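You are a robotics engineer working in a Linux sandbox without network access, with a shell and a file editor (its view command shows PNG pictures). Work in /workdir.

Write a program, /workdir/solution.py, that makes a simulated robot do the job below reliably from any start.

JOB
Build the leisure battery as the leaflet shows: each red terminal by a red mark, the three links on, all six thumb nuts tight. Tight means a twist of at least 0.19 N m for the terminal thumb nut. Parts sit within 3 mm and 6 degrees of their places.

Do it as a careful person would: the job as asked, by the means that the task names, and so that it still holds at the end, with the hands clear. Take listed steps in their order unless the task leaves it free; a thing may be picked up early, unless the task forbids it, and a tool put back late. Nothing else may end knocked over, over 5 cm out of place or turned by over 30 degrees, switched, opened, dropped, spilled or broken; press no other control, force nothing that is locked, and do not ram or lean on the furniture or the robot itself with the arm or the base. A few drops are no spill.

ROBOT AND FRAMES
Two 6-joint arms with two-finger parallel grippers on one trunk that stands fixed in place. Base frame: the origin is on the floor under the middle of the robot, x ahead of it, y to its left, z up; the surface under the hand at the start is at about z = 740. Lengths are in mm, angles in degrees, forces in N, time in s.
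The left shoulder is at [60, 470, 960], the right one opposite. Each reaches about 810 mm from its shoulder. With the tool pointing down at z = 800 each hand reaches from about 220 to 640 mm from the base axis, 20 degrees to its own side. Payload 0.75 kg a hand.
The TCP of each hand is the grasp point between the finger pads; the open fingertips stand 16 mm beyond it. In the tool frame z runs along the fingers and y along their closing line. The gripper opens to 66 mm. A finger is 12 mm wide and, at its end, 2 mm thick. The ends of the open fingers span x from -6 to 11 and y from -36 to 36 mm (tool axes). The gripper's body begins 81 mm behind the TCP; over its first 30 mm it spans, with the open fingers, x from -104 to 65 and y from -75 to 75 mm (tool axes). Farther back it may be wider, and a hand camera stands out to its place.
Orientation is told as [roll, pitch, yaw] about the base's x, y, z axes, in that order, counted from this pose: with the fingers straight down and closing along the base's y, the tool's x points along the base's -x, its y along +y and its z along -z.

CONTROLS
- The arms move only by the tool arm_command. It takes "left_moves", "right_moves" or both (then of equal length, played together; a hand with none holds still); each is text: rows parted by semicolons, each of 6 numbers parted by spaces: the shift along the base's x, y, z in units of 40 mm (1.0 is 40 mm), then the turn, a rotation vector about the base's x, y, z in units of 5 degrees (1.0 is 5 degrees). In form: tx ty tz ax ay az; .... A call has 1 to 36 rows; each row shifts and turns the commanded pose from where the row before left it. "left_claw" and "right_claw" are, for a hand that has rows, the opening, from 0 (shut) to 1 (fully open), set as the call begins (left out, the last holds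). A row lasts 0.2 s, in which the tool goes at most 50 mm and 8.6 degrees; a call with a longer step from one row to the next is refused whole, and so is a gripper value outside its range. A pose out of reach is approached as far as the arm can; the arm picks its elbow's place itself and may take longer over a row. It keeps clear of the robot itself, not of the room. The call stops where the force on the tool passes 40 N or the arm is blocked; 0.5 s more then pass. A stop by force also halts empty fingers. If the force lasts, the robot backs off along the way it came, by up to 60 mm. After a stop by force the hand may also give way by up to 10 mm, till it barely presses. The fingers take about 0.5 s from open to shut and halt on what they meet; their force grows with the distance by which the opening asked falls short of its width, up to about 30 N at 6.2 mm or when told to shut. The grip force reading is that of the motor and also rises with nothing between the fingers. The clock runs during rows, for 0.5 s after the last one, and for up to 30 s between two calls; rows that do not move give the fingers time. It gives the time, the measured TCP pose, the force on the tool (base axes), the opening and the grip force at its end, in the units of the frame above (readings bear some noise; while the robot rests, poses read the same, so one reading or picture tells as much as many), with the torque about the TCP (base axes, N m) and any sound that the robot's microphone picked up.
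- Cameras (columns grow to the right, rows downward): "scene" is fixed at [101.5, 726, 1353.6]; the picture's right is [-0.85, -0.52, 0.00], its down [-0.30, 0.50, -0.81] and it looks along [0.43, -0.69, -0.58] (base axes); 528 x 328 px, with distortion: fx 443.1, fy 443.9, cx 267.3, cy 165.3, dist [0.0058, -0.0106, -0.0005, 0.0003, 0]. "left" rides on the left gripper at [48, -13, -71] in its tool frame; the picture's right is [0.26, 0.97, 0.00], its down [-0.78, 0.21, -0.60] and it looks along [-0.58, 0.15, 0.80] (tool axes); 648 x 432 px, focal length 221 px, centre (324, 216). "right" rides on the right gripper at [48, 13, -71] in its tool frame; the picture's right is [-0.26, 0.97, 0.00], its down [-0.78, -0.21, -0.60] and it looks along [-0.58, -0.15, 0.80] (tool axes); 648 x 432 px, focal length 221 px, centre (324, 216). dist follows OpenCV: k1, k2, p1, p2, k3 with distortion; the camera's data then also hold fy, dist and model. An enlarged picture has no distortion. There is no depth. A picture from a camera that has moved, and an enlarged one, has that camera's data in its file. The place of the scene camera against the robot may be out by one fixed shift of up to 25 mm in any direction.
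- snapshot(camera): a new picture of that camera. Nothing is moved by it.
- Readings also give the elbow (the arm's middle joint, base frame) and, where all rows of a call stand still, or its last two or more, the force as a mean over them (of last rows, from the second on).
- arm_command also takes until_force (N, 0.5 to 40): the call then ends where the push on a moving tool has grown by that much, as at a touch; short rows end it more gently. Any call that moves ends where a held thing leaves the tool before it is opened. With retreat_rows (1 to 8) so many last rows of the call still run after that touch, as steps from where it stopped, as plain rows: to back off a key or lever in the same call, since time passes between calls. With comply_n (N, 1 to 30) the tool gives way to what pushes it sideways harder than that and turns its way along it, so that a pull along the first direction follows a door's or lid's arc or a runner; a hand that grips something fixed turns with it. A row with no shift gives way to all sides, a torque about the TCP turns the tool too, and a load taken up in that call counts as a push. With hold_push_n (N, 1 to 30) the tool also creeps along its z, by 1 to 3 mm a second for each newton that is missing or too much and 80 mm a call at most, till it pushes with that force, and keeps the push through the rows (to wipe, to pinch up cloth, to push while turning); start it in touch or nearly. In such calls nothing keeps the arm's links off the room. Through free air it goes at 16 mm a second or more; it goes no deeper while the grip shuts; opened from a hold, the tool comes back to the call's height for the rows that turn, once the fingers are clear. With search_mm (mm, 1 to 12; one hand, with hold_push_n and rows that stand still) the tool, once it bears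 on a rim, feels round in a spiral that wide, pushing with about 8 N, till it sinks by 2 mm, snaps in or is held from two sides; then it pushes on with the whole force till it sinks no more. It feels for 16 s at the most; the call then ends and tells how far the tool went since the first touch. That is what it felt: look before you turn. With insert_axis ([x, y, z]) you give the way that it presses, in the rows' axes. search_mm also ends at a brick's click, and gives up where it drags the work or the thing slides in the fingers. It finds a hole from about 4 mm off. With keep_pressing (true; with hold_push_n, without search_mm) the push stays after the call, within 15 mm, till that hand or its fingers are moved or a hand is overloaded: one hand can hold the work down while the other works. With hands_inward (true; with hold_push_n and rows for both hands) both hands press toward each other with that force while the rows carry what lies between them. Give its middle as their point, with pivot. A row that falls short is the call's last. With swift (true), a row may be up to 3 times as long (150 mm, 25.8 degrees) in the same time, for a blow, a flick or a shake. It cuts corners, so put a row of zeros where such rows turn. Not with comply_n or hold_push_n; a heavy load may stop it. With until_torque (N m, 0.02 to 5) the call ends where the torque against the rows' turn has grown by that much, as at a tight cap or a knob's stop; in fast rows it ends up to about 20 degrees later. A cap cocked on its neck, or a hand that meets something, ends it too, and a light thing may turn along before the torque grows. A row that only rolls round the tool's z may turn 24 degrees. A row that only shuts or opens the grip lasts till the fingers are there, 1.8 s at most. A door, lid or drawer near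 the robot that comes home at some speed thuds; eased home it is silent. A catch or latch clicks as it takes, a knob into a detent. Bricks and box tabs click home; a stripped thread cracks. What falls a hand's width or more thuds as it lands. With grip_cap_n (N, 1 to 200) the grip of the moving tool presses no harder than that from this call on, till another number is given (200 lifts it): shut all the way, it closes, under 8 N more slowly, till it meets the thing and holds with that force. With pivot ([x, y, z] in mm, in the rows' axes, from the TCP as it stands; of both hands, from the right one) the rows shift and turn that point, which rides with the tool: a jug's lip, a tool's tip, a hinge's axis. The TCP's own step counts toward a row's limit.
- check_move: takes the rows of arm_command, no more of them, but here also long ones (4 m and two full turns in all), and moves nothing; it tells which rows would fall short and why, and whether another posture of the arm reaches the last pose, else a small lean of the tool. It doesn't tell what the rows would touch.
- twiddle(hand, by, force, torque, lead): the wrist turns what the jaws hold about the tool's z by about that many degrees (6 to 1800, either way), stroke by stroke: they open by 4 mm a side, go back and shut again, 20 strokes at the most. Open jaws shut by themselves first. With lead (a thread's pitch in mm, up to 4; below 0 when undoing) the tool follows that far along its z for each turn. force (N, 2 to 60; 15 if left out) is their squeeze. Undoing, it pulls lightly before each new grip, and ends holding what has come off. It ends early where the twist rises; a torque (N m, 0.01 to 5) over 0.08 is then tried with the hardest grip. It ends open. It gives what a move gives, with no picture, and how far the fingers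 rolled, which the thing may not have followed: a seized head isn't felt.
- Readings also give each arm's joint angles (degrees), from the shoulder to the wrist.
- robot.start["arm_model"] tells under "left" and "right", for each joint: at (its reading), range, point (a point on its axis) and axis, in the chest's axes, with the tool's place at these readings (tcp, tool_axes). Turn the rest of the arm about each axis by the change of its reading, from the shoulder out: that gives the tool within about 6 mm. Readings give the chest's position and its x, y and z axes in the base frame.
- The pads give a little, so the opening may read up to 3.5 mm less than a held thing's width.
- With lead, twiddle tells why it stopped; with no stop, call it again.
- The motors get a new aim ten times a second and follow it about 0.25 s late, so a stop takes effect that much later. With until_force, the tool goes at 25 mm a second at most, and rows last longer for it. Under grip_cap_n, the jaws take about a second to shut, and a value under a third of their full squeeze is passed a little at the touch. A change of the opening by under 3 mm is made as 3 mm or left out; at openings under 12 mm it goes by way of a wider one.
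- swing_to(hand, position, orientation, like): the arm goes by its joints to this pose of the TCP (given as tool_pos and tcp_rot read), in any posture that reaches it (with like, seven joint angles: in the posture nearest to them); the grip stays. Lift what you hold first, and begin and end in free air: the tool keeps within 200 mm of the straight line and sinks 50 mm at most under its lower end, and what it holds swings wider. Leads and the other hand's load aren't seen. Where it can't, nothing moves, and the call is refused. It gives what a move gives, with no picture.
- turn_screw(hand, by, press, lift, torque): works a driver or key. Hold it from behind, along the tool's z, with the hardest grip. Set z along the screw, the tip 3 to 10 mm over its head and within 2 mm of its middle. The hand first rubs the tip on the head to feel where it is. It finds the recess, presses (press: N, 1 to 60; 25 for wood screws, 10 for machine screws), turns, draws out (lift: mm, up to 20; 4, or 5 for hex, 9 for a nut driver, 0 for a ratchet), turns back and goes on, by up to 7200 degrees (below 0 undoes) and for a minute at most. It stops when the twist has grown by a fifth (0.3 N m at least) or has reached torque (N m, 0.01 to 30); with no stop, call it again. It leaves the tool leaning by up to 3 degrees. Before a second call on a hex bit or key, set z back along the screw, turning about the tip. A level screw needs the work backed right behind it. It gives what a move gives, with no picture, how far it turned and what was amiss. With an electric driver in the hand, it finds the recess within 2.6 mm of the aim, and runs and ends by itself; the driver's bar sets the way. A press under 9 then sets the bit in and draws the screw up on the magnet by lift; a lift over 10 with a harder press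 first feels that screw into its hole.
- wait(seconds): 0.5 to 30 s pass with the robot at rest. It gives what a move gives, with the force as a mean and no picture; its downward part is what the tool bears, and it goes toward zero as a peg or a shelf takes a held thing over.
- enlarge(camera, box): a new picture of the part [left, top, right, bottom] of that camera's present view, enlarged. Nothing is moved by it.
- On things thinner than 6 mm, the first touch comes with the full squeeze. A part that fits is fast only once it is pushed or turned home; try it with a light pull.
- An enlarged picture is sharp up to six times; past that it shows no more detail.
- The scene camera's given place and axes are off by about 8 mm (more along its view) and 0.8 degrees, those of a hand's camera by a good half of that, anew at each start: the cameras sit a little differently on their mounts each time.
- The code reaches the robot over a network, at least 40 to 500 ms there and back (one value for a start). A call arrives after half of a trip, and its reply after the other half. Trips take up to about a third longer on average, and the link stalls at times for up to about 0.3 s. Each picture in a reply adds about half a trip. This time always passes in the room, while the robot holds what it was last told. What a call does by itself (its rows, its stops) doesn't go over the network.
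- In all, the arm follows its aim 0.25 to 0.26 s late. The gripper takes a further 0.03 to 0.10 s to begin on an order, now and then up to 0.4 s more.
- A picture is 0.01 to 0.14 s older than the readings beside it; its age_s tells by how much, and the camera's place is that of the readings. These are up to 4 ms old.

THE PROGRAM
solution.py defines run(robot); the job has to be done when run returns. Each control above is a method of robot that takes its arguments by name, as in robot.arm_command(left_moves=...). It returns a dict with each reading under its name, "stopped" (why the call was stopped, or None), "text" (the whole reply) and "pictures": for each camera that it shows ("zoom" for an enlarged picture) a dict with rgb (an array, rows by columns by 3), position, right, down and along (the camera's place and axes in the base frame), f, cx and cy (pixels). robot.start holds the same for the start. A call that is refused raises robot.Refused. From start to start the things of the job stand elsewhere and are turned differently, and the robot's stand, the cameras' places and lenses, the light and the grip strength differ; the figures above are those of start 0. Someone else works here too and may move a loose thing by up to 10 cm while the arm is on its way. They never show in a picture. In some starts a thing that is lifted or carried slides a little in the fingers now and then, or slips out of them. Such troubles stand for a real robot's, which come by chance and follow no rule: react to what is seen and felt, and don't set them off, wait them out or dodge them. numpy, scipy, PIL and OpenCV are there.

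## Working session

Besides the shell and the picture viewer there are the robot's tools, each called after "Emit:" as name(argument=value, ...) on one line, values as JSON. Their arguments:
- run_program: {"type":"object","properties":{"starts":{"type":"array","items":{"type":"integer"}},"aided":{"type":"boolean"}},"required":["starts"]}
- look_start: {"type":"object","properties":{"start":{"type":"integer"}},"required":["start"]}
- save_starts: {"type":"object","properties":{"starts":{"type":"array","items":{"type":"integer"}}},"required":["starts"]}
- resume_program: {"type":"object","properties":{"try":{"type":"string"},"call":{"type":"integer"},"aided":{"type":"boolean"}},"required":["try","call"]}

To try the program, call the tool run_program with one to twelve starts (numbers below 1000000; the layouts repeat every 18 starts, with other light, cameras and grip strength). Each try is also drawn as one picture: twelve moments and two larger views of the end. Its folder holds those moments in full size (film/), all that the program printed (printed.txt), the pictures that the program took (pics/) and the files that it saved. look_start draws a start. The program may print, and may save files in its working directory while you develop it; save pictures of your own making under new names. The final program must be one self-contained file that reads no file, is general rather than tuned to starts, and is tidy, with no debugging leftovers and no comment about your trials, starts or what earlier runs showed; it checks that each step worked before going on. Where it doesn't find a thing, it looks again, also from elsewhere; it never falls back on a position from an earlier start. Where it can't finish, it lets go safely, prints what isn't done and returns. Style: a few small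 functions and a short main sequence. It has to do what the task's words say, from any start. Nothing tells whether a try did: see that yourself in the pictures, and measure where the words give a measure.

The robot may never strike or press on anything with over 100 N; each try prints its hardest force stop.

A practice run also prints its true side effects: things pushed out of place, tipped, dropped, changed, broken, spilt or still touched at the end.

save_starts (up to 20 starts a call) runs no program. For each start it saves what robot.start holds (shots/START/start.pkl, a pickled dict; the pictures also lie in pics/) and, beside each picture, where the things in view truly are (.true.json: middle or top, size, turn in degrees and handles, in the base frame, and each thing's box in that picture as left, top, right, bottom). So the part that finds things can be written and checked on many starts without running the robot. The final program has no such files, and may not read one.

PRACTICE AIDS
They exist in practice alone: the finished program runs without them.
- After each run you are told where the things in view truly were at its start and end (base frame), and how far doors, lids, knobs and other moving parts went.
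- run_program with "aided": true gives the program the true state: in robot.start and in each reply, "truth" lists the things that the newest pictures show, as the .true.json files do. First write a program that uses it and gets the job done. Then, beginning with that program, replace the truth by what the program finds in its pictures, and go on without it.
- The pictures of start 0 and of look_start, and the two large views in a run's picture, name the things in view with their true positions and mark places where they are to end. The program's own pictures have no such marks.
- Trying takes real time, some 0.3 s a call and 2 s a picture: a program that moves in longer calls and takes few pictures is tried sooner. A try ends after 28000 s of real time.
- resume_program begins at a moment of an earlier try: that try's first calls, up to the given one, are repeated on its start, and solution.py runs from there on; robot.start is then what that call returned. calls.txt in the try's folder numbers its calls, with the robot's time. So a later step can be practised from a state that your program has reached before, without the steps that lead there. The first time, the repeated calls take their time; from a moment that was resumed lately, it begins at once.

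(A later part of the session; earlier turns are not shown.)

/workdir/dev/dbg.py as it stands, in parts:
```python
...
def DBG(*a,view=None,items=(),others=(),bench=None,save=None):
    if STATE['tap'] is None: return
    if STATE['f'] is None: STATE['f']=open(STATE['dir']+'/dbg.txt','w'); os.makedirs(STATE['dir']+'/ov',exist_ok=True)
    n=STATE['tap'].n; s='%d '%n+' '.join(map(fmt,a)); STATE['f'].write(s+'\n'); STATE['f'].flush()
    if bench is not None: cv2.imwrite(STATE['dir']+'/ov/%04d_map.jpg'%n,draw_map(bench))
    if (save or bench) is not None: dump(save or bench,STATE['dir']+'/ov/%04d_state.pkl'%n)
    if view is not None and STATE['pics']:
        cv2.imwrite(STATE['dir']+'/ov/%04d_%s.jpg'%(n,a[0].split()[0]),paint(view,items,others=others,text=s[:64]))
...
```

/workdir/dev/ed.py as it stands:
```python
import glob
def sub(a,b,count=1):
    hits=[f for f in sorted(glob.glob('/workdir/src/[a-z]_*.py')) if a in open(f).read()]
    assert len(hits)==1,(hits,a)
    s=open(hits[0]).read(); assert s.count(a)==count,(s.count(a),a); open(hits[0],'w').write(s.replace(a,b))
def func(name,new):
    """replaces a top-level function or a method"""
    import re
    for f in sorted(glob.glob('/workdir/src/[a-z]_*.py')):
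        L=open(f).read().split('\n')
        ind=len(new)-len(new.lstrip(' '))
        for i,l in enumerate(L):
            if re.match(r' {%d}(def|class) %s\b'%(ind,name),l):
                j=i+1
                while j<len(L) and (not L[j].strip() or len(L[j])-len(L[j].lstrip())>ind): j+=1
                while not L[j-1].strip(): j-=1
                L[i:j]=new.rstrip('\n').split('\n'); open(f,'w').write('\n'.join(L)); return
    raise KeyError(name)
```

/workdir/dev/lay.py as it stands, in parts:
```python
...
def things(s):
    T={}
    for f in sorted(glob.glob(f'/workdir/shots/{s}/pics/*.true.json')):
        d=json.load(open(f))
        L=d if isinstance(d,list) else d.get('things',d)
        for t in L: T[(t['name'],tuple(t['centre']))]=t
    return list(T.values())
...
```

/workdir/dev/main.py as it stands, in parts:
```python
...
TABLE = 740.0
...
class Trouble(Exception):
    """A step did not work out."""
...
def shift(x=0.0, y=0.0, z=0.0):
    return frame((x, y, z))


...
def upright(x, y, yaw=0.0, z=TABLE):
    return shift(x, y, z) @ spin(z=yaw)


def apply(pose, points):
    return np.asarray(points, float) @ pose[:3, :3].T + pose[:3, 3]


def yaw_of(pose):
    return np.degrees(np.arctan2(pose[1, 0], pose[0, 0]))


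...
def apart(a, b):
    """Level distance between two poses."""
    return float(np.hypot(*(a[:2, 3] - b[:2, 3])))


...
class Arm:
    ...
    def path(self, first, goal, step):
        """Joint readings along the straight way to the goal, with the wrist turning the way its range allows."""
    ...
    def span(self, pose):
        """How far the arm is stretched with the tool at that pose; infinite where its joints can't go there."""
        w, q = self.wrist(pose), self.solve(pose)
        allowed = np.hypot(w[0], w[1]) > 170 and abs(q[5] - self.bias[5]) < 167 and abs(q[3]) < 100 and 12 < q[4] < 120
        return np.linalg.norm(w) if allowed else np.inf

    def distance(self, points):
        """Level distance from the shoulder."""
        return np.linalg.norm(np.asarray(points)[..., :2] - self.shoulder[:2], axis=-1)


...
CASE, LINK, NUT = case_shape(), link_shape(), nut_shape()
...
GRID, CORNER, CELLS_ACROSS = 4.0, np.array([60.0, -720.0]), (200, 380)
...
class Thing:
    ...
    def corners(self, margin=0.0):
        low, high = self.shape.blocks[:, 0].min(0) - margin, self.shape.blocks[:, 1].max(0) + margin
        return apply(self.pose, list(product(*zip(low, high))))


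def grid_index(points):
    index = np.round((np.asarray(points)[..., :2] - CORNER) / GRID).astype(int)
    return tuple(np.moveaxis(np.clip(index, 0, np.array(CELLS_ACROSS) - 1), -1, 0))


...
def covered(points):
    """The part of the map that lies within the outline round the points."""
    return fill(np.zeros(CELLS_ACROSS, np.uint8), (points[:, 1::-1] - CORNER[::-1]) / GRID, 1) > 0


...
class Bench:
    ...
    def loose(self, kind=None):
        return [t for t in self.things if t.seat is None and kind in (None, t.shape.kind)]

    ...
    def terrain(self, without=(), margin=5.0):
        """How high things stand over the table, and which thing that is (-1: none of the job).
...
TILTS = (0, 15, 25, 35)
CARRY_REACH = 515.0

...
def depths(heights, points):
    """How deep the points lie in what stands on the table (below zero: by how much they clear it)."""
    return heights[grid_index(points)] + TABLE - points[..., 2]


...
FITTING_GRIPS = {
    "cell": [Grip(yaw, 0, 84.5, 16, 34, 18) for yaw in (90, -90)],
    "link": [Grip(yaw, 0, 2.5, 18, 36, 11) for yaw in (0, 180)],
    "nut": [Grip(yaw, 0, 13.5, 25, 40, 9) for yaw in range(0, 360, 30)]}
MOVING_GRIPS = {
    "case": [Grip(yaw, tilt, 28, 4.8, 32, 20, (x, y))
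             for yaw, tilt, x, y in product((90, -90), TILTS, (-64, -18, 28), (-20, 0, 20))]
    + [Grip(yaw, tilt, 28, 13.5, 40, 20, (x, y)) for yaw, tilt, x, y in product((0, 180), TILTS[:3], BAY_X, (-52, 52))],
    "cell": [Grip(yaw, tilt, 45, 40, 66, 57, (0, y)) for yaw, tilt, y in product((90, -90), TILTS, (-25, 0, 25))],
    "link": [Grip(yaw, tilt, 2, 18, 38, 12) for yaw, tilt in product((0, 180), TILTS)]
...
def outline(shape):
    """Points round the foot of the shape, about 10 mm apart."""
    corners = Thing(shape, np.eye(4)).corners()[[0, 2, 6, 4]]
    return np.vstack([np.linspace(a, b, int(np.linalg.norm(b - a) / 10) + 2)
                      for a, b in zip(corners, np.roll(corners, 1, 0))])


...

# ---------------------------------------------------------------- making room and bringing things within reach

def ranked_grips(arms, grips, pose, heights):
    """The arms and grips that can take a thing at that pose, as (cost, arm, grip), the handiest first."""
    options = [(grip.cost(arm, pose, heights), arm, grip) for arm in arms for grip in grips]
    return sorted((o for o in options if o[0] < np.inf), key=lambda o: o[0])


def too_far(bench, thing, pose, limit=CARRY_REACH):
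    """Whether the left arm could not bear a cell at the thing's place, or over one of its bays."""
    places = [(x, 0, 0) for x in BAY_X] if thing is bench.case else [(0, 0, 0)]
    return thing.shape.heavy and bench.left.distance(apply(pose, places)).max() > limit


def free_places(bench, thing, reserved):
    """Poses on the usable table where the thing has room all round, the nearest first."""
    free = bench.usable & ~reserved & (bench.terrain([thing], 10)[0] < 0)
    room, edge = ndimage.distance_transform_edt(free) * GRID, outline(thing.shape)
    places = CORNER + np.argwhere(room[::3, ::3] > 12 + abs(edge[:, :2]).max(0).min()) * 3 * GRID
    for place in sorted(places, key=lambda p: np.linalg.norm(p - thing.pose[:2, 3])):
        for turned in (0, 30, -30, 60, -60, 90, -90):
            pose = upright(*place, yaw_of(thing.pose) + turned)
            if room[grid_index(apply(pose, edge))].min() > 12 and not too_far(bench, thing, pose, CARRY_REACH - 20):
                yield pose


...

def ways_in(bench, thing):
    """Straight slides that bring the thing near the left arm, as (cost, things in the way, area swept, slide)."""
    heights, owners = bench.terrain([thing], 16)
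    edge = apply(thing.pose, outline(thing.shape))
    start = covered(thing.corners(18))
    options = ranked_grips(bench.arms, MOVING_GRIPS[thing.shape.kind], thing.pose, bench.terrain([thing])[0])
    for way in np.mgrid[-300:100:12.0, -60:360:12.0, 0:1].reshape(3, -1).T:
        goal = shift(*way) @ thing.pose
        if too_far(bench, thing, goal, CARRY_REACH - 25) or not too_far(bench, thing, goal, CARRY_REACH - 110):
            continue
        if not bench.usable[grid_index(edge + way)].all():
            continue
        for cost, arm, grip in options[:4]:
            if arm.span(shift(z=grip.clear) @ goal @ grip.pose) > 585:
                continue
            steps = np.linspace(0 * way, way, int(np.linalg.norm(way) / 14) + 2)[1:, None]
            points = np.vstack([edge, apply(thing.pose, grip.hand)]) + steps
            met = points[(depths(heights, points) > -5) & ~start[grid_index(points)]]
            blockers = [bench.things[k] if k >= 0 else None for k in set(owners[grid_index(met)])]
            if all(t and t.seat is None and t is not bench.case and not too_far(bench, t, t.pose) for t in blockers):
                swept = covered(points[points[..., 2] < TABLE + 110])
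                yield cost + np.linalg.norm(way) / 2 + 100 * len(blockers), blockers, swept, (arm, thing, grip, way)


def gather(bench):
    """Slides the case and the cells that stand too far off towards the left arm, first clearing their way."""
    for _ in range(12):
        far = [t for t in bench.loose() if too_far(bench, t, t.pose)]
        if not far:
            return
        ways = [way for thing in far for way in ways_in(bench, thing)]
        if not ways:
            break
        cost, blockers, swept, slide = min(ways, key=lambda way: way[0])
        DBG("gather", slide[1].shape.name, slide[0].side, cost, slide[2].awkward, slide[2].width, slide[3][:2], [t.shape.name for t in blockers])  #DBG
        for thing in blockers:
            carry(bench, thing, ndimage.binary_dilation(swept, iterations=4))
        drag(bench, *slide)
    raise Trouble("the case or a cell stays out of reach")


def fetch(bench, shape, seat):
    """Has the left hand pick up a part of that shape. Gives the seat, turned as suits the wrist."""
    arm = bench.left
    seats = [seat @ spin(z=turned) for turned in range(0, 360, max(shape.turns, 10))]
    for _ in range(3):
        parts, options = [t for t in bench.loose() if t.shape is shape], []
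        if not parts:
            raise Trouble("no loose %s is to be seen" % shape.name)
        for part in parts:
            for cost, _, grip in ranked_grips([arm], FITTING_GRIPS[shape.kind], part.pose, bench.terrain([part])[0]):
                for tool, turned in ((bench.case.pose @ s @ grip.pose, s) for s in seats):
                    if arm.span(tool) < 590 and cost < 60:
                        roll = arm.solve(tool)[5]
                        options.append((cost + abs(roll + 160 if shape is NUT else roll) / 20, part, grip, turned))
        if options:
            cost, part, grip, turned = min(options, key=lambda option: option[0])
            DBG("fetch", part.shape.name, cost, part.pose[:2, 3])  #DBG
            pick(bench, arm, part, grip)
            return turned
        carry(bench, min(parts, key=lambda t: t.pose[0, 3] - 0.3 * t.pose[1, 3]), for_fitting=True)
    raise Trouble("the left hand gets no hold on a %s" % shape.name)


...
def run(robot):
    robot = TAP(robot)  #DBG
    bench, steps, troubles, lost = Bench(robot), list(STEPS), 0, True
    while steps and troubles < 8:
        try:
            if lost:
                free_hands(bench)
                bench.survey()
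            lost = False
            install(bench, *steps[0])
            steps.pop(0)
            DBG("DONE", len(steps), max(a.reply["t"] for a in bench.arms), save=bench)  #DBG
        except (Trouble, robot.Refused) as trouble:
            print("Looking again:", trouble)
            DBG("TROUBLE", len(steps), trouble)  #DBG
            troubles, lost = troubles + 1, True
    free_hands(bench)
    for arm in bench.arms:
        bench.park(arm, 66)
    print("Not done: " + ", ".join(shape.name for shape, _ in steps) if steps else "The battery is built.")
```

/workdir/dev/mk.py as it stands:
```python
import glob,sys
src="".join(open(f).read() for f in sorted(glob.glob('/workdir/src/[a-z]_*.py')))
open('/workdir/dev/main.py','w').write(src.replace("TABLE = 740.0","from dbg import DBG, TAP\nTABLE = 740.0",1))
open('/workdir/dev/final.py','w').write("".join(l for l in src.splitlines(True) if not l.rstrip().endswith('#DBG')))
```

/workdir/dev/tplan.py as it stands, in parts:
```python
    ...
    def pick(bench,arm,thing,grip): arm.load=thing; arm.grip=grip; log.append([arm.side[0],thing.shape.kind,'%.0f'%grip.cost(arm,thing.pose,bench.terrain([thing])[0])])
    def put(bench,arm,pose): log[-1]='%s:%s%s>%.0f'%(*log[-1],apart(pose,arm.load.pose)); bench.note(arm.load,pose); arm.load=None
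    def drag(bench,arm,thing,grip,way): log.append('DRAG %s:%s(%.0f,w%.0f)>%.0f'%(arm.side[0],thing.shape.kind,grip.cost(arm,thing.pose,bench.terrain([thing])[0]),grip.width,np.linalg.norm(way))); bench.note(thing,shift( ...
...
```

View /workdir/tmp/s.png

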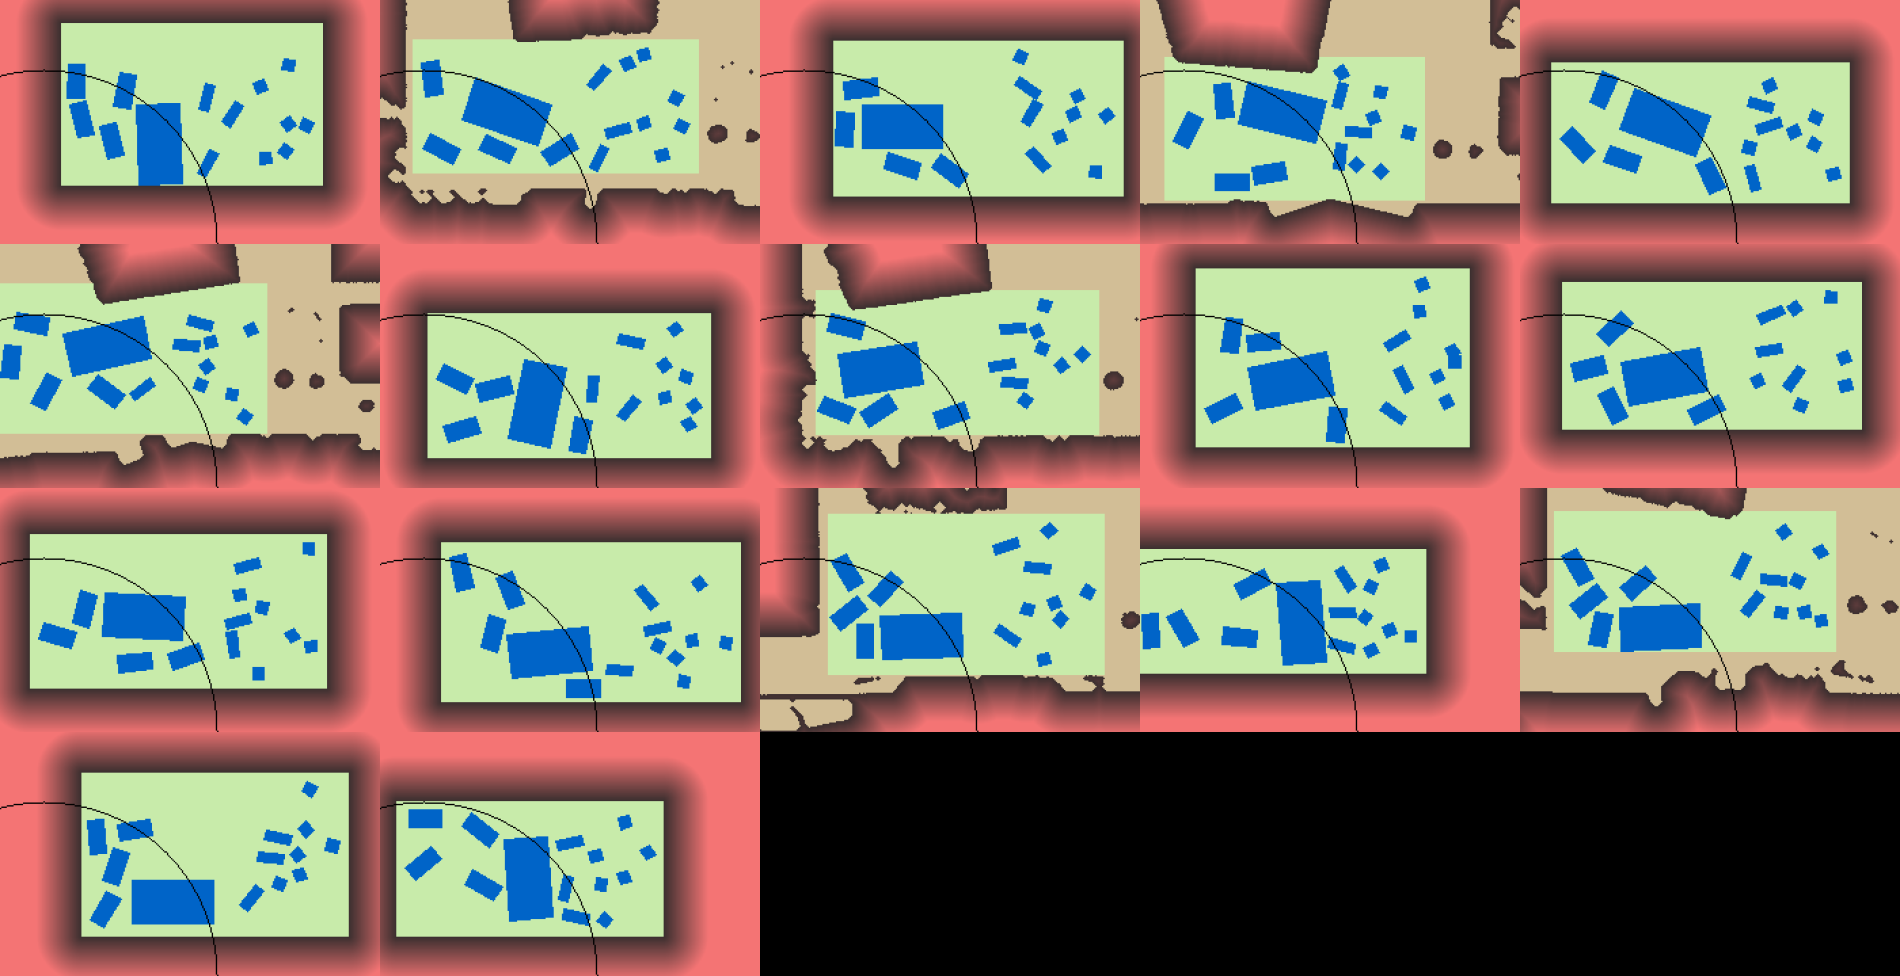

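```bash
cd /workdir/dev; python3 - <<'E'
from ed import *
sub("CARRY_REACH = 515.0","CARRY_REACH = 520.0")
func('free_places','''def free_places(bench, thing, reserved):
    """Poses on the usable table where the thing has room all round, the nearest first."""
    free = bench.usable & ~reserved & (bench.terrain([thing], 10)[0] < 0)
    room, edge = ndimage.distance_transform_edt(free) * GRID, outline(thing.shape)
    places = CORNER + np.argwhere(room[::3, ::3] > 10 + abs(edge[:, :2]).max(0).min()) * 3 * GRID
    for place in sorted(places, key=lambda p: np.linalg.norm(p - thing.pose[:2, 3])):
        for turned in [0] if thing.shape is NUT else (0, 30, -30, 60, -60, 90):
            pose = upright(*place, yaw_of(thing.pose) + turned)
            if room[grid_index(apply(pose, edge))].min() > 10 and not too_far(bench, thing, pose, CARRY_REACH - 12):
                yield pose
''')
func('carry','''def plan_carry(bench, thing, reserved=np.False_, for_fitting=False):
    """The arm, grip and free place with which to set the thing aside or, for fitting, near the left arm."""
    kind, heights = thing.shape.kind, bench.terrain([thing], 12)[0]
    arms, grips = ([bench.left], FITTING_GRIPS) if thing.shape.heavy else (bench.arms, MOVING_GRIPS)
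    options = ranked_grips(arms, grips[kind], thing.pose, bench.terrain([thing])[0])[:10]
    least, best = np.inf, None
    for pose in free_places(bench, thing, reserved) if options else ():
        total, reach = apart(pose, thing.pose) / 30, bench.left.distance(pose[:3, 3])
        if total + options[0][0] + 8 > least:
            break
        if for_fitting and reach > 640:
            continue
        cost, arm, grip = min(((c + g.cost(a, pose, heights), a, g) for c, a, g in options), key=lambda o: o[0])
        if for_fitting and total + cost < least:
            total += min(reach / 5, *(g.cost(bench.left, pose, heights) for g in FITTING_GRIPS[kind]))
        if total + cost < least:
            least, best = total + cost, (arm, thing, grip, pose)
    return best


def carry(bench, arm, thing, grip, pose):
    DBG("carry", thing.shape.name, arm.side, grip.awkward, thing.pose[:2, 3], pose[:2, 3])  #DBG
    pick(bench, arm, thing, grip)
    put(bench, arm, pose)


def plan_clearing(bench, blockers, swept):
    """How to carry each of the things out of the swept area, or None if they don't all find a place."""
    plans, poses = [], [thing.pose for thing in blockers]
    for thing in blockers:
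        plans.append(plan_carry(bench, thing, ndimage.binary_dilation(swept, iterations=3)))
        thing.pose = plans[-1][3] if plans[-1] else thing.pose
    for thing, pose in zip(blockers, poses):
        thing.pose = pose
    return plans if all(plans) else None
''')
func('ways_in','''def ways_in(bench, thing):
    """Straight slides that bring the thing near the left arm, as (cost, things in the way, area swept, slide)."""
    heights, owners = bench.terrain([thing], 15)
    edge, start = apply(thing.pose, outline(thing.shape)), covered(thing.corners(18))
    options = ranked_grips(bench.arms, MOVING_GRIPS[thing.shape.kind], thing.pose, bench.terrain([thing])[0])
    for way in np.mgrid[-300:100:12.0, -60:360:12.0, 0:1].reshape(3, -1).T:
        goal = shift(*way) @ thing.pose
        if too_far(bench, thing, goal, CARRY_REACH - 18) or not too_far(bench, thing, goal, CARRY_REACH - 110):
            continue
        usable = [o for o in options[:8] if o[1].span(shift(z=o[2].clear) @ goal @ o[2].pose) < 580]
        for cost, arm, grip in usable[:3] if bench.usable[grid_index(edge + way)].all() else ():
            steps = np.linspace(0 * way, way, int(np.linalg.norm(way) / 14) + 2)[1:, None]
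            points = np.vstack([edge, apply(thing.pose, grip.hand)]) + steps
            met = points[(depths(heights, points) > -5) & ~start[grid_index(points)]]
            blockers = [bench.things[k] if k >= 0 else None for k in np.unique(owners[grid_index(met)])]
            if all(t and t.seat is None and t is not bench.case and not too_far(bench, t, t.pose) for t in blockers):
                crowding = max(130 - np.linalg.norm((edge + way)[:, :2] - HANDOVER, axis=1).min(), 0)
                cost += np.linalg.norm(way) / 2 + 100 * len(blockers) + (crowding if thing is bench.case else 0)
                yield cost, blockers, covered(points[points[..., 2] < TABLE + 110]), (arm, thing, grip, way)
''')
func('gather','''def gather(bench):
    """Slides the case and the cells that stand too far off towards the left arm, first clearing their way."""
    for _ in range(10):
        far = [t for t in bench.loose() if too_far(bench, t, t.pose)]
        if not far:
            return
        ways = sorted((way for thing in far for way in ways_in(bench, thing)), key=lambda way: way[0])
        plans = ((plan_clearing(bench, blockers, swept), slide) for _, blockers, swept, slide in ways[:600:3])
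        clearing, slide = next((plan for plan in plans if plan[0] is not None), (None, None))
        if slide is None:
            break
        DBG("gather", slide[1].shape.name, slide[0].side, slide[2].awkward, slide[2].width, slide[3][:2], len(clearing))  #DBG
        for plan in clearing:
            carry(bench, *plan)
        drag(bench, *slide)
    raise Trouble("the case or a cell stays out of reach")
''')
sub('''        carry(bench, min(parts, key=lambda t: t.pose[0, 3] - 0.3 * t.pose[1, 3]), for_fitting=True)
''','''        plans = (plan_carry(bench, t, for_fitting=True) for t in sorted(parts, key=lambda t: arm.distance(t.pose[:3, 3])))
        plan = next(filter(None, plans), None)
        if plan:
            carry(bench, *plan)
''')
sub('''def ranked_grips(''','''HANDOVER = np.array([340.0, -10.0])


def ranked_grips(''')
sub('''things within reach

HANDOVER''','''things within reach

HANDOVER''')
E
python3 mk.py; (timeout 500 python3 tplan.py 0 1 2 3 4 5 6 7 8 > ../tmp/o0 &  timeout 500 python3 tplan.py 9 10 11 12 13 14 15 16 17 > ../tmp/o1; wait); cat ../tmp/o0 ../tmp/o1 | sed 's/:link/:L/g; s/:nut/:N/g; s/:cell/:C/g'
```

```text
0 14 16s DRAG l:C(16,w40)>97 DRAG l:case(4,w5)>54 [0] [1] [2] [5] r:L18>5 [1] r:L26>154 [0] r:L0>133 [4] r:N1>141 [5] r:N0>203 [5] r:N1>246 [4] r:N1>244 [3] r:N1>289 [5] r:N12>347 [0]
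1 14 20s DRAG l:case(3,w5)>34 l:L15>104 DRAG l:C(15,w40)>94 [4] [0] [3] [0] [30] r:L1>102 [5] r:L26>180 [0] r:N0>180 [4] r:N0>199 [4] r:N33>258 [0] r:N0>277 [3] r:N34>310 [0] r:N0>298 [5]
2 14 15s DRAG l:C(3,w40)>61 l:C3>151 l:C3>219 DRAG l:case(11,w5)>229 [4] [4] [2] [5] r:L0>171 [7] r:L1>214 [5] r:L1>248 [5] r:N1>257 [7] r:N30>298 [0] r:N1>321 [3] r:N2>332 [3] r:N1>357 [3] r:N0>409 [5]
3 14 6s [5] [4] [1] [5] [2] r:L1>52 [5] r:L35>135 [0] [4] r:N1>55 [7] r:N0>115 [5] r:N52>203 [0] r:N16>183 [1] r:N0>180 [3]
4 14 7s DRAG l:case(4,w5)>122 [2] [3] [2] [0] [33] r:L1>137 [5] r:L1>157 [2] r:N0>57 [4] r:N1>195 [3] r:N15>214 [1] r:N1>232 [7] r:N1>266 [7] r:N0>271 [4]
5 14 14s DRAG l:case(4,w5)>34 DRAG l:C(4,w40)>49 [1] [3] [1] [4] l:L3>2 [1] l:L17>43 [2] l:L46>120 [1] [0] r:N22>68 [0] r:N0>59 [3] r:N1>77 [0] r:N23>109 [0] r:N13>217 [1]
6 14 11s DRAG l:C(2,w40)>27 DRAG l:case(4,w5)>51 [5] [1] [2] [3] [20] r:L0>87 [7] r:L2>202 [1] r:N0>196 [7] r:N1>237 [4] r:N1>244 [4] r:N1>269 [7] r:N1>278 [7] r:N4>328 [0]
7 14 12s l:C3>44 DRAG l:case(10,w5)>183 [1] [0] [0] [3] r:L1>127 [5] r:L1>134 [4] r:L12>224 [1] r:N0>141 [7] r:N0>252 [5] r:N1>268 [5] r:N0>281 [4] r:N26>346 [0] r:N1>352 [4]
8 14 21s DRAG l:C(2,w40)>27 DRAG r:C(2,w40)>61 DRAG l:case(5,w5)>158 [1] [2] [2] [0] r:L0>93 [7] r:L1>163 [3] r:L0>205 [5] r:N1>253 [7] r:N1>256 [5] r:N17>315 [1] r:N1>321 [5] r:N1>329 [3] r:N25>379 [0]
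9 14 19s l:C1>38 l:C2>14 DRAG l:case(11,w5)>186 [2] [2] [4] [1] r:L1>171 [5] r:L1>193 [4] r:L15>248 [1] r:N0>93 [3] r:N1>183 [5] r:N15>313 [0] r:N0>325 [5] r:N0>352 [4] r:N25>419 [0]
10 14 16s l:C1>31 DRAG l:case(5,w5)>134 [3] [0] [5] [4] r:L1>56 [4] r:L1>99 [5] r:L16>226 [0] r:N1>104 [1] r:N0>149 [1] r:N0>180 [5] r:N1>223 [7] r:N1>265 [7] r:N6>391 [5]
11 14 16s DRAG r:C(1,w40)>61 l:C0>232 r:L0>63 DRAG r:case(6,w5)>183 [1] [1] [2] [1] r:L2>195 [2] r:L4>220 [1] r:L0>211 [2] r:N1>227 [1] r:N1>286 [2] r:N2>335 [2] r:N1>324 [1] r:N0>369 [1] r:N2>425 [8]
12 14 20s DRAG l:C(2,w40)>24 DRAG l:C(1,w40)>76 l:C1>95 l:C0>112 DRAG l:case(27,w14)>206 [2] [1] [5] [1] r:L0>104 [4] r:L26>320 [4] r:L1>303 [4] r:N1>191 [5] r:N2>196 [4] r:N1>266 [5] r:N1>273 [3] r:N0>374 [4] r:N34>420 [1]
13 14 13s DRAG l:C(4,w40)>60 l:C3>107 l:C0>207 DRAG l:case(17,w14)>198 [4] [1] [3] [2] r:L1>35 [5] r:L2>169 [5] r:L21>291 [1] r:N0>131 [7] r:N0>228 [4] r:N1>256 [5] r:N1>311 [5] r:N1>312 [5] r:N1>317 [3]
14 14 21s [5] [1] [4] [1] [30] r:L16>36 [9] r:L26>173 [1] r:N2>48 [3] r:N2>101 [3] r:N2>118 [3] r:N20>185 [1] r:N1>165 [5] r:N16>254 [0]
15 14 18s DRAG l:C(26,w40)>150 l:C0>28 DRAG l:C(5,w40)>72 l:C1>124 DRAG l:case(4,w5)>140 [5] [4] [1] [5] r:L3>116 [1] r:L29>188 [0] r:L2>210 [1] r:N0>172 [3] r:N0>234 [4] r:N0>260 [5] r:N0>273 [4] r:N37>336 [0] r:N4>366 [5]
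16 14 17s l:C2>214 l:C1>173 DRAG l:case(11,w14)>257 [5] [4] [0] [4] r:L1>84 [7] r:L2>195 [4] r:L2>240 [5] r:N0>184 [7] r:N1>248 [7] r:N0>269 [4] r:N1>325 [5] r:N0>373 [5] r:N14>400 [5]
17 14 8s [2] [3] [2] [3] [1] [25] r:L16>42 [1] [3] [32] r:N2>65 [1] r:N0>98 [3] r:N12>195 [1] r:N2>194 [3]
```

```bash
cd /workdir; df -h . | tail -1; free -g | head -2; cat > solution.py <<'E'
import sys; sys.path[:0]=['/workdir/dev']
from main import *
E
sed -i 's/troubles < 8/troubles < 3/' src/g_build.py; python3 dev/mk.py
```

```text
/dev/vda        252G  2.5G   79G   4% /
               total        used        free      shared  buff/cache   available
Mem:               3           0           3           0           0           3
```

Emit:
run_program(starts=[0,1,3,11,12,15], aided=true)

```text
start 0: the program ran to its end; ended at 488 s after 337 calls; force stops 1, the hardest at 40 N; side effects: none; picture: runs/027_start0/film.png
truly, at the start (base frame, mm): cell case middle [424.0, 105.0, 764.0], turned 2.0 degrees; minus end cell middle [633.0, 313.0, 791.0], turned -92.0 degrees; link cell middle [510.0, 229.0, 789.0], turned -100.0 degrees; link cell middle [361.0, 268.0, 789.0], turned 104.0 degrees; plus end cell middle [425.0, 356.0, 791.0], turned 103.0 degrees; copper cell link middle [296.0, -15.0, 746.0], turned 151.0 degrees; copper cell link middle [490.0, -12.0, 746.0], turned 165.0 degrees; copper cell link middle [441.0, -88.0, 746.0], turned -35.0 degrees; terminal thumb nut middle [332.0, -243.0, 751.0], turned 55.0 degrees; terminal thumb nut middle [311.0, -185.0, 751.0], turned -89.0 degrees; terminal thumb nut middle [408.0, -305.0, 751.0], turned -25.0 degrees; terminal thumb nut middle [522.0, -170.0, 751.0], turned -161.0 degrees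; terminal thumb nut middle [586.0, -253.0, 751.0], turned 169.0 degrees; terminal thumb nut middle [411.0, -253.0, 751.0], turned 124.0 degrees; large burner lid middle [380.0, -440.0, 747.0], turned -90.0 degrees; pan support middle [515.0, -490.0, 764.0], turned -95.0 degrees
truly, at the end (base frame, mm): cell case middle [396.0, 128.0, 764.0], turned 3.0 degrees; minus end cell middle [310.0, 123.0, 798.0], turned 3.0 degrees; link cell middle [355.0, 125.0, 796.0], turned -177.0 degrees; link cell middle [402.0, 128.0, 796.0], turned 3.0 degrees; plus end cell middle [446.0, 131.0, 798.0], turned -177.0 degrees; copper cell link middle [296.0, -15.0, 746.0], turned 151.0 degrees; copper cell link middle [490.0, -12.0, 746.0], turned 165.0 degrees; copper cell link middle [441.0, -88.0, 746.0], turned -35.0 degrees; terminal thumb nut middle [332.0, -243.0, 751.0], turned 55.0 degrees; terminal thumb nut middle [311.0, -185.0, 751.0], turned -89.0 degrees; terminal thumb nut middle [408.0, -305.0, 751.0], turned -25.0 degrees; terminal thumb nut middle [522.0, -170.0, 751.0], turned -161.0 degrees; terminal thumb nut middle [586.0, -253.0, 751.0], turned 169.0 degrees; terminal thumb nut middle [411.0, -253.0, 751.0], turned 124.0 degrees; large burner lid middle [380.0, -440.0, 747.0], turned -90.0 degrees; small burner crown middle [366.0, -527.0, 750.0], turned -130.0 degrees
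Looking again: the plus cell does not sit right
Looking again: the case is not to be seen
Looking again: the link is not where it was
Not done: link, link, link, nut, nut, nut, nut, nut, nut

start 1: the program ran to its end; ended at 409 s after 298 calls; force stops 0; side effects: none; picture: runs/027_start1/film.png
truly, at the start (base frame, mm): cell case middle [483.0, 200.0, 764.0], turned 71.0 degrees; minus end cell middle [338.0, 416.0, 791.0], turned -29.0 degrees; link cell middle [338.0, 251.0, 789.0], turned -25.0 degrees; link cell middle [431.0, 7.0, 789.0], turned -148.0 degrees; plus end cell middle [546.0, 444.0, 791.0], turned -83.0 degrees; copper cell link middle [337.0, 41.0, 746.0], turned -146.0 degrees; copper cell link middle [392.0, -104.0, 746.0], turned -72.0 degrees; copper cell link middle [549.0, -47.0, 746.0], turned 139.0 degrees; terminal thumb nut middle [406.0, -292.0, 751.0], turned -116.0 degrees; terminal thumb nut middle [319.0, -234.0, 751.0], turned -77.0 degrees; terminal thumb nut middle [590.0, -132.0, 751.0], turned -158.0 degrees; terminal thumb nut middle [414.0, -180.0, 751.0], turned -72.0 degrees; terminal thumb nut middle [488.0, -275.0, 751.0], turned 150.0 degrees; terminal thumb nut middle [616.0, -179.0, 751.0], turned -77.0 degrees; large burner lid middle [380.0, -390.0, 747.0], turned -90.0 degrees
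truly, at the end (base frame, mm): cell case middle [464.0, 233.0, 764.0], turned 72.0 degrees; plus end cell middle [481.0, 281.0, 798.0], turned -108.0 degrees; copper cell link middle [392.0, -104.0, 746.0], turned -72.0 degrees; copper cell link middle [549.0, -47.0, 746.0], turned 139.0 degrees; terminal thumb nut middle [406.0, -292.0, 751.0], turned -116.0 degrees; terminal thumb nut middle [319.0, -234.0, 751.0], turned -77.0 degrees; terminal thumb nut middle [414.0, -180.0, 751.0], turned -72.0 degrees; terminal thumb nut middle [616.0, -179.0, 751.0], turned -77.0 degrees; small burner crown middle [366.0, -477.0, 750.0], turned -130.0 degrees; large burner lid middle [380.0, -390.0, 747.0], turned -90.0 degrees; pan support middle [515.0, -440.0, 764.0], turned -95.0 degrees
Looking again: the case is not where it was
Looking again: the link is not where it was
Looking again: the link is not where it was
Not done: link, link, nut, nut, nut, nut, nut, nut

start 3: the program ran to its end; ended at 424 s after 277 calls; force stops 0; side effects: none; picture: runs/027_start3/film.png
truly, at the start (base frame, mm): cell case middle [446.0, 179.0, 764.0], turned -104.0 degrees; minus end cell middle [266.0, 216.0, 791.0], turned 9.0 degrees; link cell middle [394.0, 456.0, 789.0], turned -115.0 degrees; link cell middle [240.0, 325.0, 789.0], turned -180.0 degrees; plus end cell middle [479.0, 351.0, 791.0], turned -85.0 degrees; copper cell link middle [317.0, 8.0, 746.0], turned -6.0 degrees; copper cell link middle [388.0, -45.0, 746.0], turned -92.0 degrees; copper cell link middle [495.0, 8.0, 746.0], turned 162.0 degrees; terminal thumb nut middle [272.0, -111.0, 751.0], turned 47.0 degrees; terminal thumb nut middle [293.0, -40.0, 751.0],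 turned 46.0 degrees; terminal thumb nut middle [386.0, -194.0, 751.0], turned 77.0 degrees; terminal thumb nut middle [431.0, -91.0, 751.0], turned 22.0 degrees; terminal thumb nut middle [506.0, -111.0, 751.0], turned -11.0 degrees; terminal thumb nut middle [563.0, 4.0, 751.0], turned -59.0 degrees; large burner lid middle [330.0, -290.0, 747.0], turned -90.0 degrees; pan support middle [465.0, -340.0, 764.0], turned -95.0 degrees
truly, at the end (base frame, mm): cell case middle [446.0, 179.0, 764.0], turned -104.0 degrees; minus end cell middle [467.0, 263.0, 798.0], turned -104.0 degrees; link cell middle [445.0, 173.0, 796.0], turned -104.0 degrees; link cell middle [456.0, 218.0, 796.0], turned 76.0 degrees; plus end cell middle [434.0, 129.0, 798.0], turned 76.0 degrees; copper cell link middle [311.0, -4.0, 746.0], turned -5.0 degrees; copper cell link middle [388.0, -45.0, 746.0], turned -92.0 degrees; copper cell link middle [495.0, 8.0, 746.0], turned 162.0 degrees; terminal thumb nut middle [272.0, -111.0, 751.0], turned 47.0 degrees; terminal thumb nut middle [291.0, -46.0, 751.0], turned 44.0 degrees; terminal thumb nut middle [386.0, -194.0, 751.0], turned 77.0 degrees; terminal thumb nut middle [431.0, -91.0, 751.0], turned 22.0 degrees; terminal thumb nut middle [506.0, -111.0, 751.0], turned -11.0 degrees; terminal thumb nut middle [563.0, 4.0, 751.0], turned -59.0 degrees; small burner crown middle [316.0, -377.0, 750.0], turned -130.0 degrees; large burner lid middle [330.0, -290.0, 747.0], turned -90.0 degrees
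Looking again: the case is not where it was
Looking again: the link is not where it was
Looking again: the link is not as it should be
Not done: link, link, link, nut, nut, nut, nut, nut, nut

start 11: the program ran to its end; ended at 309 s after 199 calls; force stops 0; side effects: none; picture: runs/027_start11/film.png
truly, at the start (base frame, mm): cell case middle [387.0, -23.0, 764.0], turned -84.0 degrees; minus end cell middle [330.0, 251.0, 791.0], turned 14.0 degrees; link cell middle [198.0, -75.0, 789.0], turned 0.0 degrees; link cell middle [535.0, 261.0, 789.0], turned 111.0 degrees; plus end cell middle [528.0, 357.0, 791.0], turned 103.0 degrees; copper cell link middle [258.0, -89.0, 746.0], turned 55.0 degrees; copper cell link middle [363.0, -220.0, 746.0], turned -79.0 degrees; copper cell link middle [455.0, -188.0, 746.0], turned 41.0 degrees; terminal thumb nut middle [321.0, -422.0, 751.0], turned 171.0 degrees; terminal thumb nut middle [207.0, -298.0, 751.0], turned -9.0 degrees; terminal thumb nut middle [277.0, -274.0, 751.0], turned 136.0 degrees; terminal thumb nut middle [312.0, -222.0, 751.0], turned 150.0 degrees; terminal thumb nut middle [496.0, -343.0, 751.0], turned -142.0 degrees; terminal thumb nut middle [327.0, -322.0, 751.0], turned 10.0 degrees; pan support middle [415.0, -540.0, 764.0], turned -95.0 degrees; large burner lid middle [280.0, -490.0, 747.0], turned -90.0 degrees
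truly, at the end (base frame, mm): cell case middle [387.0, -23.0, 764.0], turned -84.0 degrees; minus end cell middle [330.0, 251.0, 791.0], turned 14.0 degrees; link cell middle [198.0, -75.0, 789.0], turned 0.0 degrees; link cell middle [535.0, 261.0, 789.0], turned 111.0 degrees; plus end cell middle [528.0, 357.0, 791.0], turned 103.0 degrees; copper cell link middle [258.0, -89.0, 746.0], turned 55.0 degrees; copper cell link middle [363.0, -220.0, 746.0], turned -79.0 degrees; copper cell link middle [455.0, -188.0, 746.0], turned 41.0 degrees; terminal thumb nut middle [321.0, -422.0, 751.0], turned 171.0 degrees; terminal thumb nut middle [207.0, -298.0, 751.0], turned -9.0 degrees; terminal thumb nut middle [277.0, -274.0, 751.0], turned 136.0 degrees; terminal thumb nut middle [312.0, -222.0, 751.0], turned 150.0 degrees; terminal thumb nut middle [496.0, -343.0, 751.0], turned -142.0 degrees; terminal thumb nut middle [327.0, -322.0, 751.0], turned 10.0 degrees; large burner lid middle [280.0, -490.0, 747.0], turned -90.0 degrees; pan support middle [415.0, -540.0, 764.0], turned -95.0 degrees
truly, parts that move: radio tuning knob turns from 0 (shut) to 270 (open) degrees: 0 at the start, 0 to 0 on the way, 0 at the end
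Looking again: the fingers missed the link cell
Looking again: the fingers missed the link cell
Looking again: the fingers missed the link cell
Not done: minus cell, link cell, link cell, plus cell, link, link, link, nut, nut, nut, nut, nut, nut

start 12: the program ran to its end; ended at 286 s after 158 calls; force stops 1, the hardest at 40 N; side effects: none; picture: runs/027_start12/film.png
truly, at the start (base frame, mm): cell case middle [495.0, -35.0, 764.0], turned -88.0 degrees; minus end cell middle [565.0, 327.0, 791.0], turned -59.0 degrees; link cell middle [327.0, 289.0, 789.0], turned 90.0 degrees; link cell middle [537.0, 205.0, 789.0], turned 78.0 degrees; plus end cell middle [340.0, 106.0, 791.0], turned -143.0 degrees; copper cell link middle [341.0, -132.0, 746.0], turned 56.0 degrees; copper cell link middle [542.0, -219.0, 746.0], turned 84.0 degrees; copper cell link middle [606.0, -128.0, 746.0], turned 109.0 degrees; terminal thumb nut middle [272.0, -239.0, 751.0], turned -80.0 degrees; terminal thumb nut middle [390.0, -288.0, 751.0], turned -42.0 degrees; terminal thumb nut middle [471.0, -369.0, 751.0], turned 59.0 degrees; terminal thumb nut middle [420.0, -191.0, 751.0], turned -106.0 degrees; terminal thumb nut middle [652.0, -254.0, 751.0], turned 134.0 degrees; terminal thumb nut middle [439.0, -271.0, 751.0], turned 111.0 degrees; battery leaflet middle [744.0, 57.0, 873.0], turned -91.0 degrees; large burner lid middle [380.0, -490.0, 747.0], turned -90.0 degrees
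truly, at the end (base frame, mm): cell case middle [495.0, -35.0, 764.0], turned -88.0 degrees; minus end cell middle [545.0, 330.0, 791.0], turned -59.0 degrees; link cell middle [327.0, 289.0, 789.0], turned 90.0 degrees; link cell middle [502.0, 230.0, 789.0], turned 48.0 degrees; plus end cell middle [423.0, 325.0, 791.0], turned -174.0 degrees; copper cell link middle [341.0, -132.0, 746.0], turned 56.0 degrees; copper cell link middle [542.0, -219.0, 746.0], turned 84.0 degrees; copper cell link middle [606.0, -128.0, 746.0], turned 109.0 degrees; terminal thumb nut middle [272.0, -239.0, 751.0], turned -80.0 degrees; terminal thumb nut middle [390.0, -288.0, 751.0], turned -42.0 degrees; terminal thumb nut middle [471.0, -369.0, 751.0], turned 59.0 degrees; terminal thumb nut middle [420.0, -191.0, 751.0], turned -106.0 degrees; terminal thumb nut middle [652.0, -254.0, 751.0], turned 134.0 degrees; large burner lid middle [380.0, -490.0, 747.0], turned -90.0 degrees; small burner crown middle [366.0, -577.0, 750.0], turned -130.0 degrees; pan support middle [515.0, -540.0, 764.0], turned -95.0 degrees
Looking again: the case is not where it was
Looking again: the case is not where it was
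Looking again: the case is not where it was
Not done: minus cell, link cell, link cell, plus cell, link, link, link, nut, nut, nut, nut, nut, nut

start 15: the program ran to its end; ended at 718 s after 472 calls; force stops 0; side effects: none; picture: runs/027_start15/film.png
truly, at the start (base frame, mm): cell case middle [426.0, 100.0, 764.0], turned 92.0 degrees; minus end cell middle [488.0, 404.0, 791.0], turned -111.0 degrees; link cell middle [627.0, 428.0, 789.0], turned 119.0 degrees; link cell middle [361.0, 296.0, 789.0], turned 19.0 degrees; plus end cell middle [593.0, 141.0, 791.0], turned 42.0 degrees; copper cell link middle [436.0, -87.0, 746.0], turned 141.0 degrees; copper cell link middle [507.0, -150.0, 746.0], turned -96.0 degrees; copper cell link middle [548.0, -55.0, 746.0], turned -26.0 degrees; terminal thumb nut middle [411.0, -172.0, 751.0], turned -7.0 degrees; terminal thumb nut middle [411.0, -241.0, 751.0], turned 98.0 degrees; terminal thumb nut middle [386.0, -290.0, 751.0], turned 6.0 degrees; terminal thumb nut middle [504.0, -220.0, 751.0], turned 61.0 degrees; terminal thumb nut middle [590.0, -287.0, 751.0], turned -146.0 degrees; terminal thumb nut middle [649.0, -179.0, 751.0], turned -146.0 degrees; large burner lid middle [430.0, -390.0, 747.0], turned -90.0 degrees; small burner crown middle [416.0, -477.0, 750.0], turned -130.0 degrees
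truly, at the end (base frame, mm): cell case middle [398.0, 225.0, 764.0], turned 91.0 degrees; minus end cell middle [399.0, 138.0, 798.0], turned 91.0 degrees; link cell middle [399.0, 184.0, 796.0], turned -89.0 degrees; link cell middle [399.0, 230.0, 796.0], turned 91.0 degrees; plus end cell middle [398.0, 276.0, 798.0], turned -89.0 degrees; copper cell link middle [372.0, 162.0, 837.0], turned 90.0 degrees; copper cell link middle [507.0, -150.0, 746.0], turned -96.0 degrees; copper cell link middle [428.0, 208.0, 837.0], turned -90.0 degrees; terminal thumb nut middle [411.0, -172.0, 751.0], turned -7.0 degrees; terminal thumb nut middle [411.0, -241.0, 751.0], turned 98.0 degrees; terminal thumb nut middle [386.0, -290.0, 751.0], turned 6.0 degrees; terminal thumb nut middle [504.0, -220.0, 751.0], turned 61.0 degrees; terminal thumb nut middle [590.0, -287.0, 751.0], turned -146.0 degrees; terminal thumb nut middle [649.0, -179.0, 751.0], turned -146.0 degrees; small burner crown middle [416.0, -477.0, 750.0], turned -130.0 degrees; large burner lid middle [430.0, -390.0, 747.0], turned -90.0 degrees
Looking again: the link is not where it was
Looking again: the case is not to be seen
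Looking again: the case is not to be seen
Not done: link, nut, nut, nut, nut, nut, nut
```

```bash
cd /workdir; for d in runs/027_*; do echo "== $d"; grep -E "DONE|TROUBLE|STOP|gather|RESULT" $d/dbg.txt | cut -c1-130 | head -24; done
```

```text
== runs/027_start0
28 gather minus cell left 15.00 40 [-84.  24.] 0
41 gather case left 2.70 4.80 [-36.  24.] 0
80 RESULT cell 0
81 STOP left [307.1 131.4 842.5] stopped in row 1 (left hand): the force on the tool passed its limit at 40 N (the readings
83 DONE 12 117.40
111 RESULT cell 0
114 DONE 11 154.10
158 RESULT cell 2
161 DONE 10 211.60
187 RESULT cell 0
190 TROUBLE 10 the plus cell does not sit right
258 TROUBLE 10 the case is not to be seen
327 DONE 9 471.80
333 TROUBLE 9 the link is not where it was
== runs/027_start1
28 gather case left 2.70 4.80 [-24.  24.] 0
31 TROUBLE 13 the case is not where it was
61 gather case left 5.16 4.80 [-72.  72.] 0
74 gather link cell left 15.00 40 [-72.  72.] 1
81 TROUBLE 13 the link is not where it was
111 gather link cell left 15.00 40 [-72.  72.] 1
170 RESULT cell 0
173 DONE 12 243.70
199 RESULT cell 0
202 DONE 11 278.80
229 RESULT cell 0
232 DONE 10 319.10
261 RESULT cell 0
264 DONE 9 356.30
286 RESULT link 0 [-0.2 -0.2 -0.8]
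289 DONE 8 389.40
294 TROUBLE 8 the link is not where it was
== runs/027_start11
66 gather link cell right 0.00 40 [ 0. 60.] 0
76 TROUBLE 13 the fingers missed the link cell
144 gather link cell right 0.00 40 [ 0. 60.] 0
155 TROUBLE 13 the fingers missed the link cell
185 gather link cell right 0.00 40 [ 0. 60.] 0
195 TROUBLE 13 the fingers missed the link cell
== runs/027_start12
28 gather minus cell left 0.00 40 [-24.   0.] 0
40 gather link cell left 0.00 40 [-84. -36.] 0
54 gather case left 15.20 13.50 [-132.  168.] 2
84 STOP left [419.7 324.6 837.5] stopped in row 1 (left hand): the force on the tool passed its limit at 40 N (the readings
88 TROUBLE 13 the case is not where it was
118 gather case left 15.20 13.50 [-132.  168.] 0
121 TROUBLE 13 the case is not where it was
151 gather case left 15.20 13.50 [-132.  168.] 0
154 TROUBLE 13 the case is not where it was
== runs/027_start15
28 gather link cell left 3.75 40 [-72.  24.] 1
58 gather case left 2.70 4.80 [-24. 132.] 1
88 gather plus cell left 25.00 40 [-72. 144.] 1
145 RESULT cell 0
148 DONE 12 214.30
172 RESULT cell 0
175 DONE 11 254.40
201 RESULT cell 0
204 DONE 10 289.70
229 RESULT cell 0
232 DONE 9 329.80
278 RESULT link 0 [ 0.2 -0.8 -0.6]
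281 DONE 8 398.50
325 RESULT link 0 [-0.2 -1.2  0.2]
328 DONE 7 465.10
334 TROUBLE 7 the link is not where it was
404 TROUBLE 7 the case is not to be seen
470 TROUBLE 7 the case is not to be seen
== runs/027_start3
56 RESULT cell 0
59 DONE 12 86.30
85 RESULT cell 0
88 DONE 11 130.50
114 RESULT cell 0
117 DONE 10 172.60
142 RESULT cell 0
145 DONE 9 217.80
172 TROUBLE 9 the case is not where it was
215 TROUBLE 9 the link is not where it was
265 TROUBLE 9 the link is not as it should be
```

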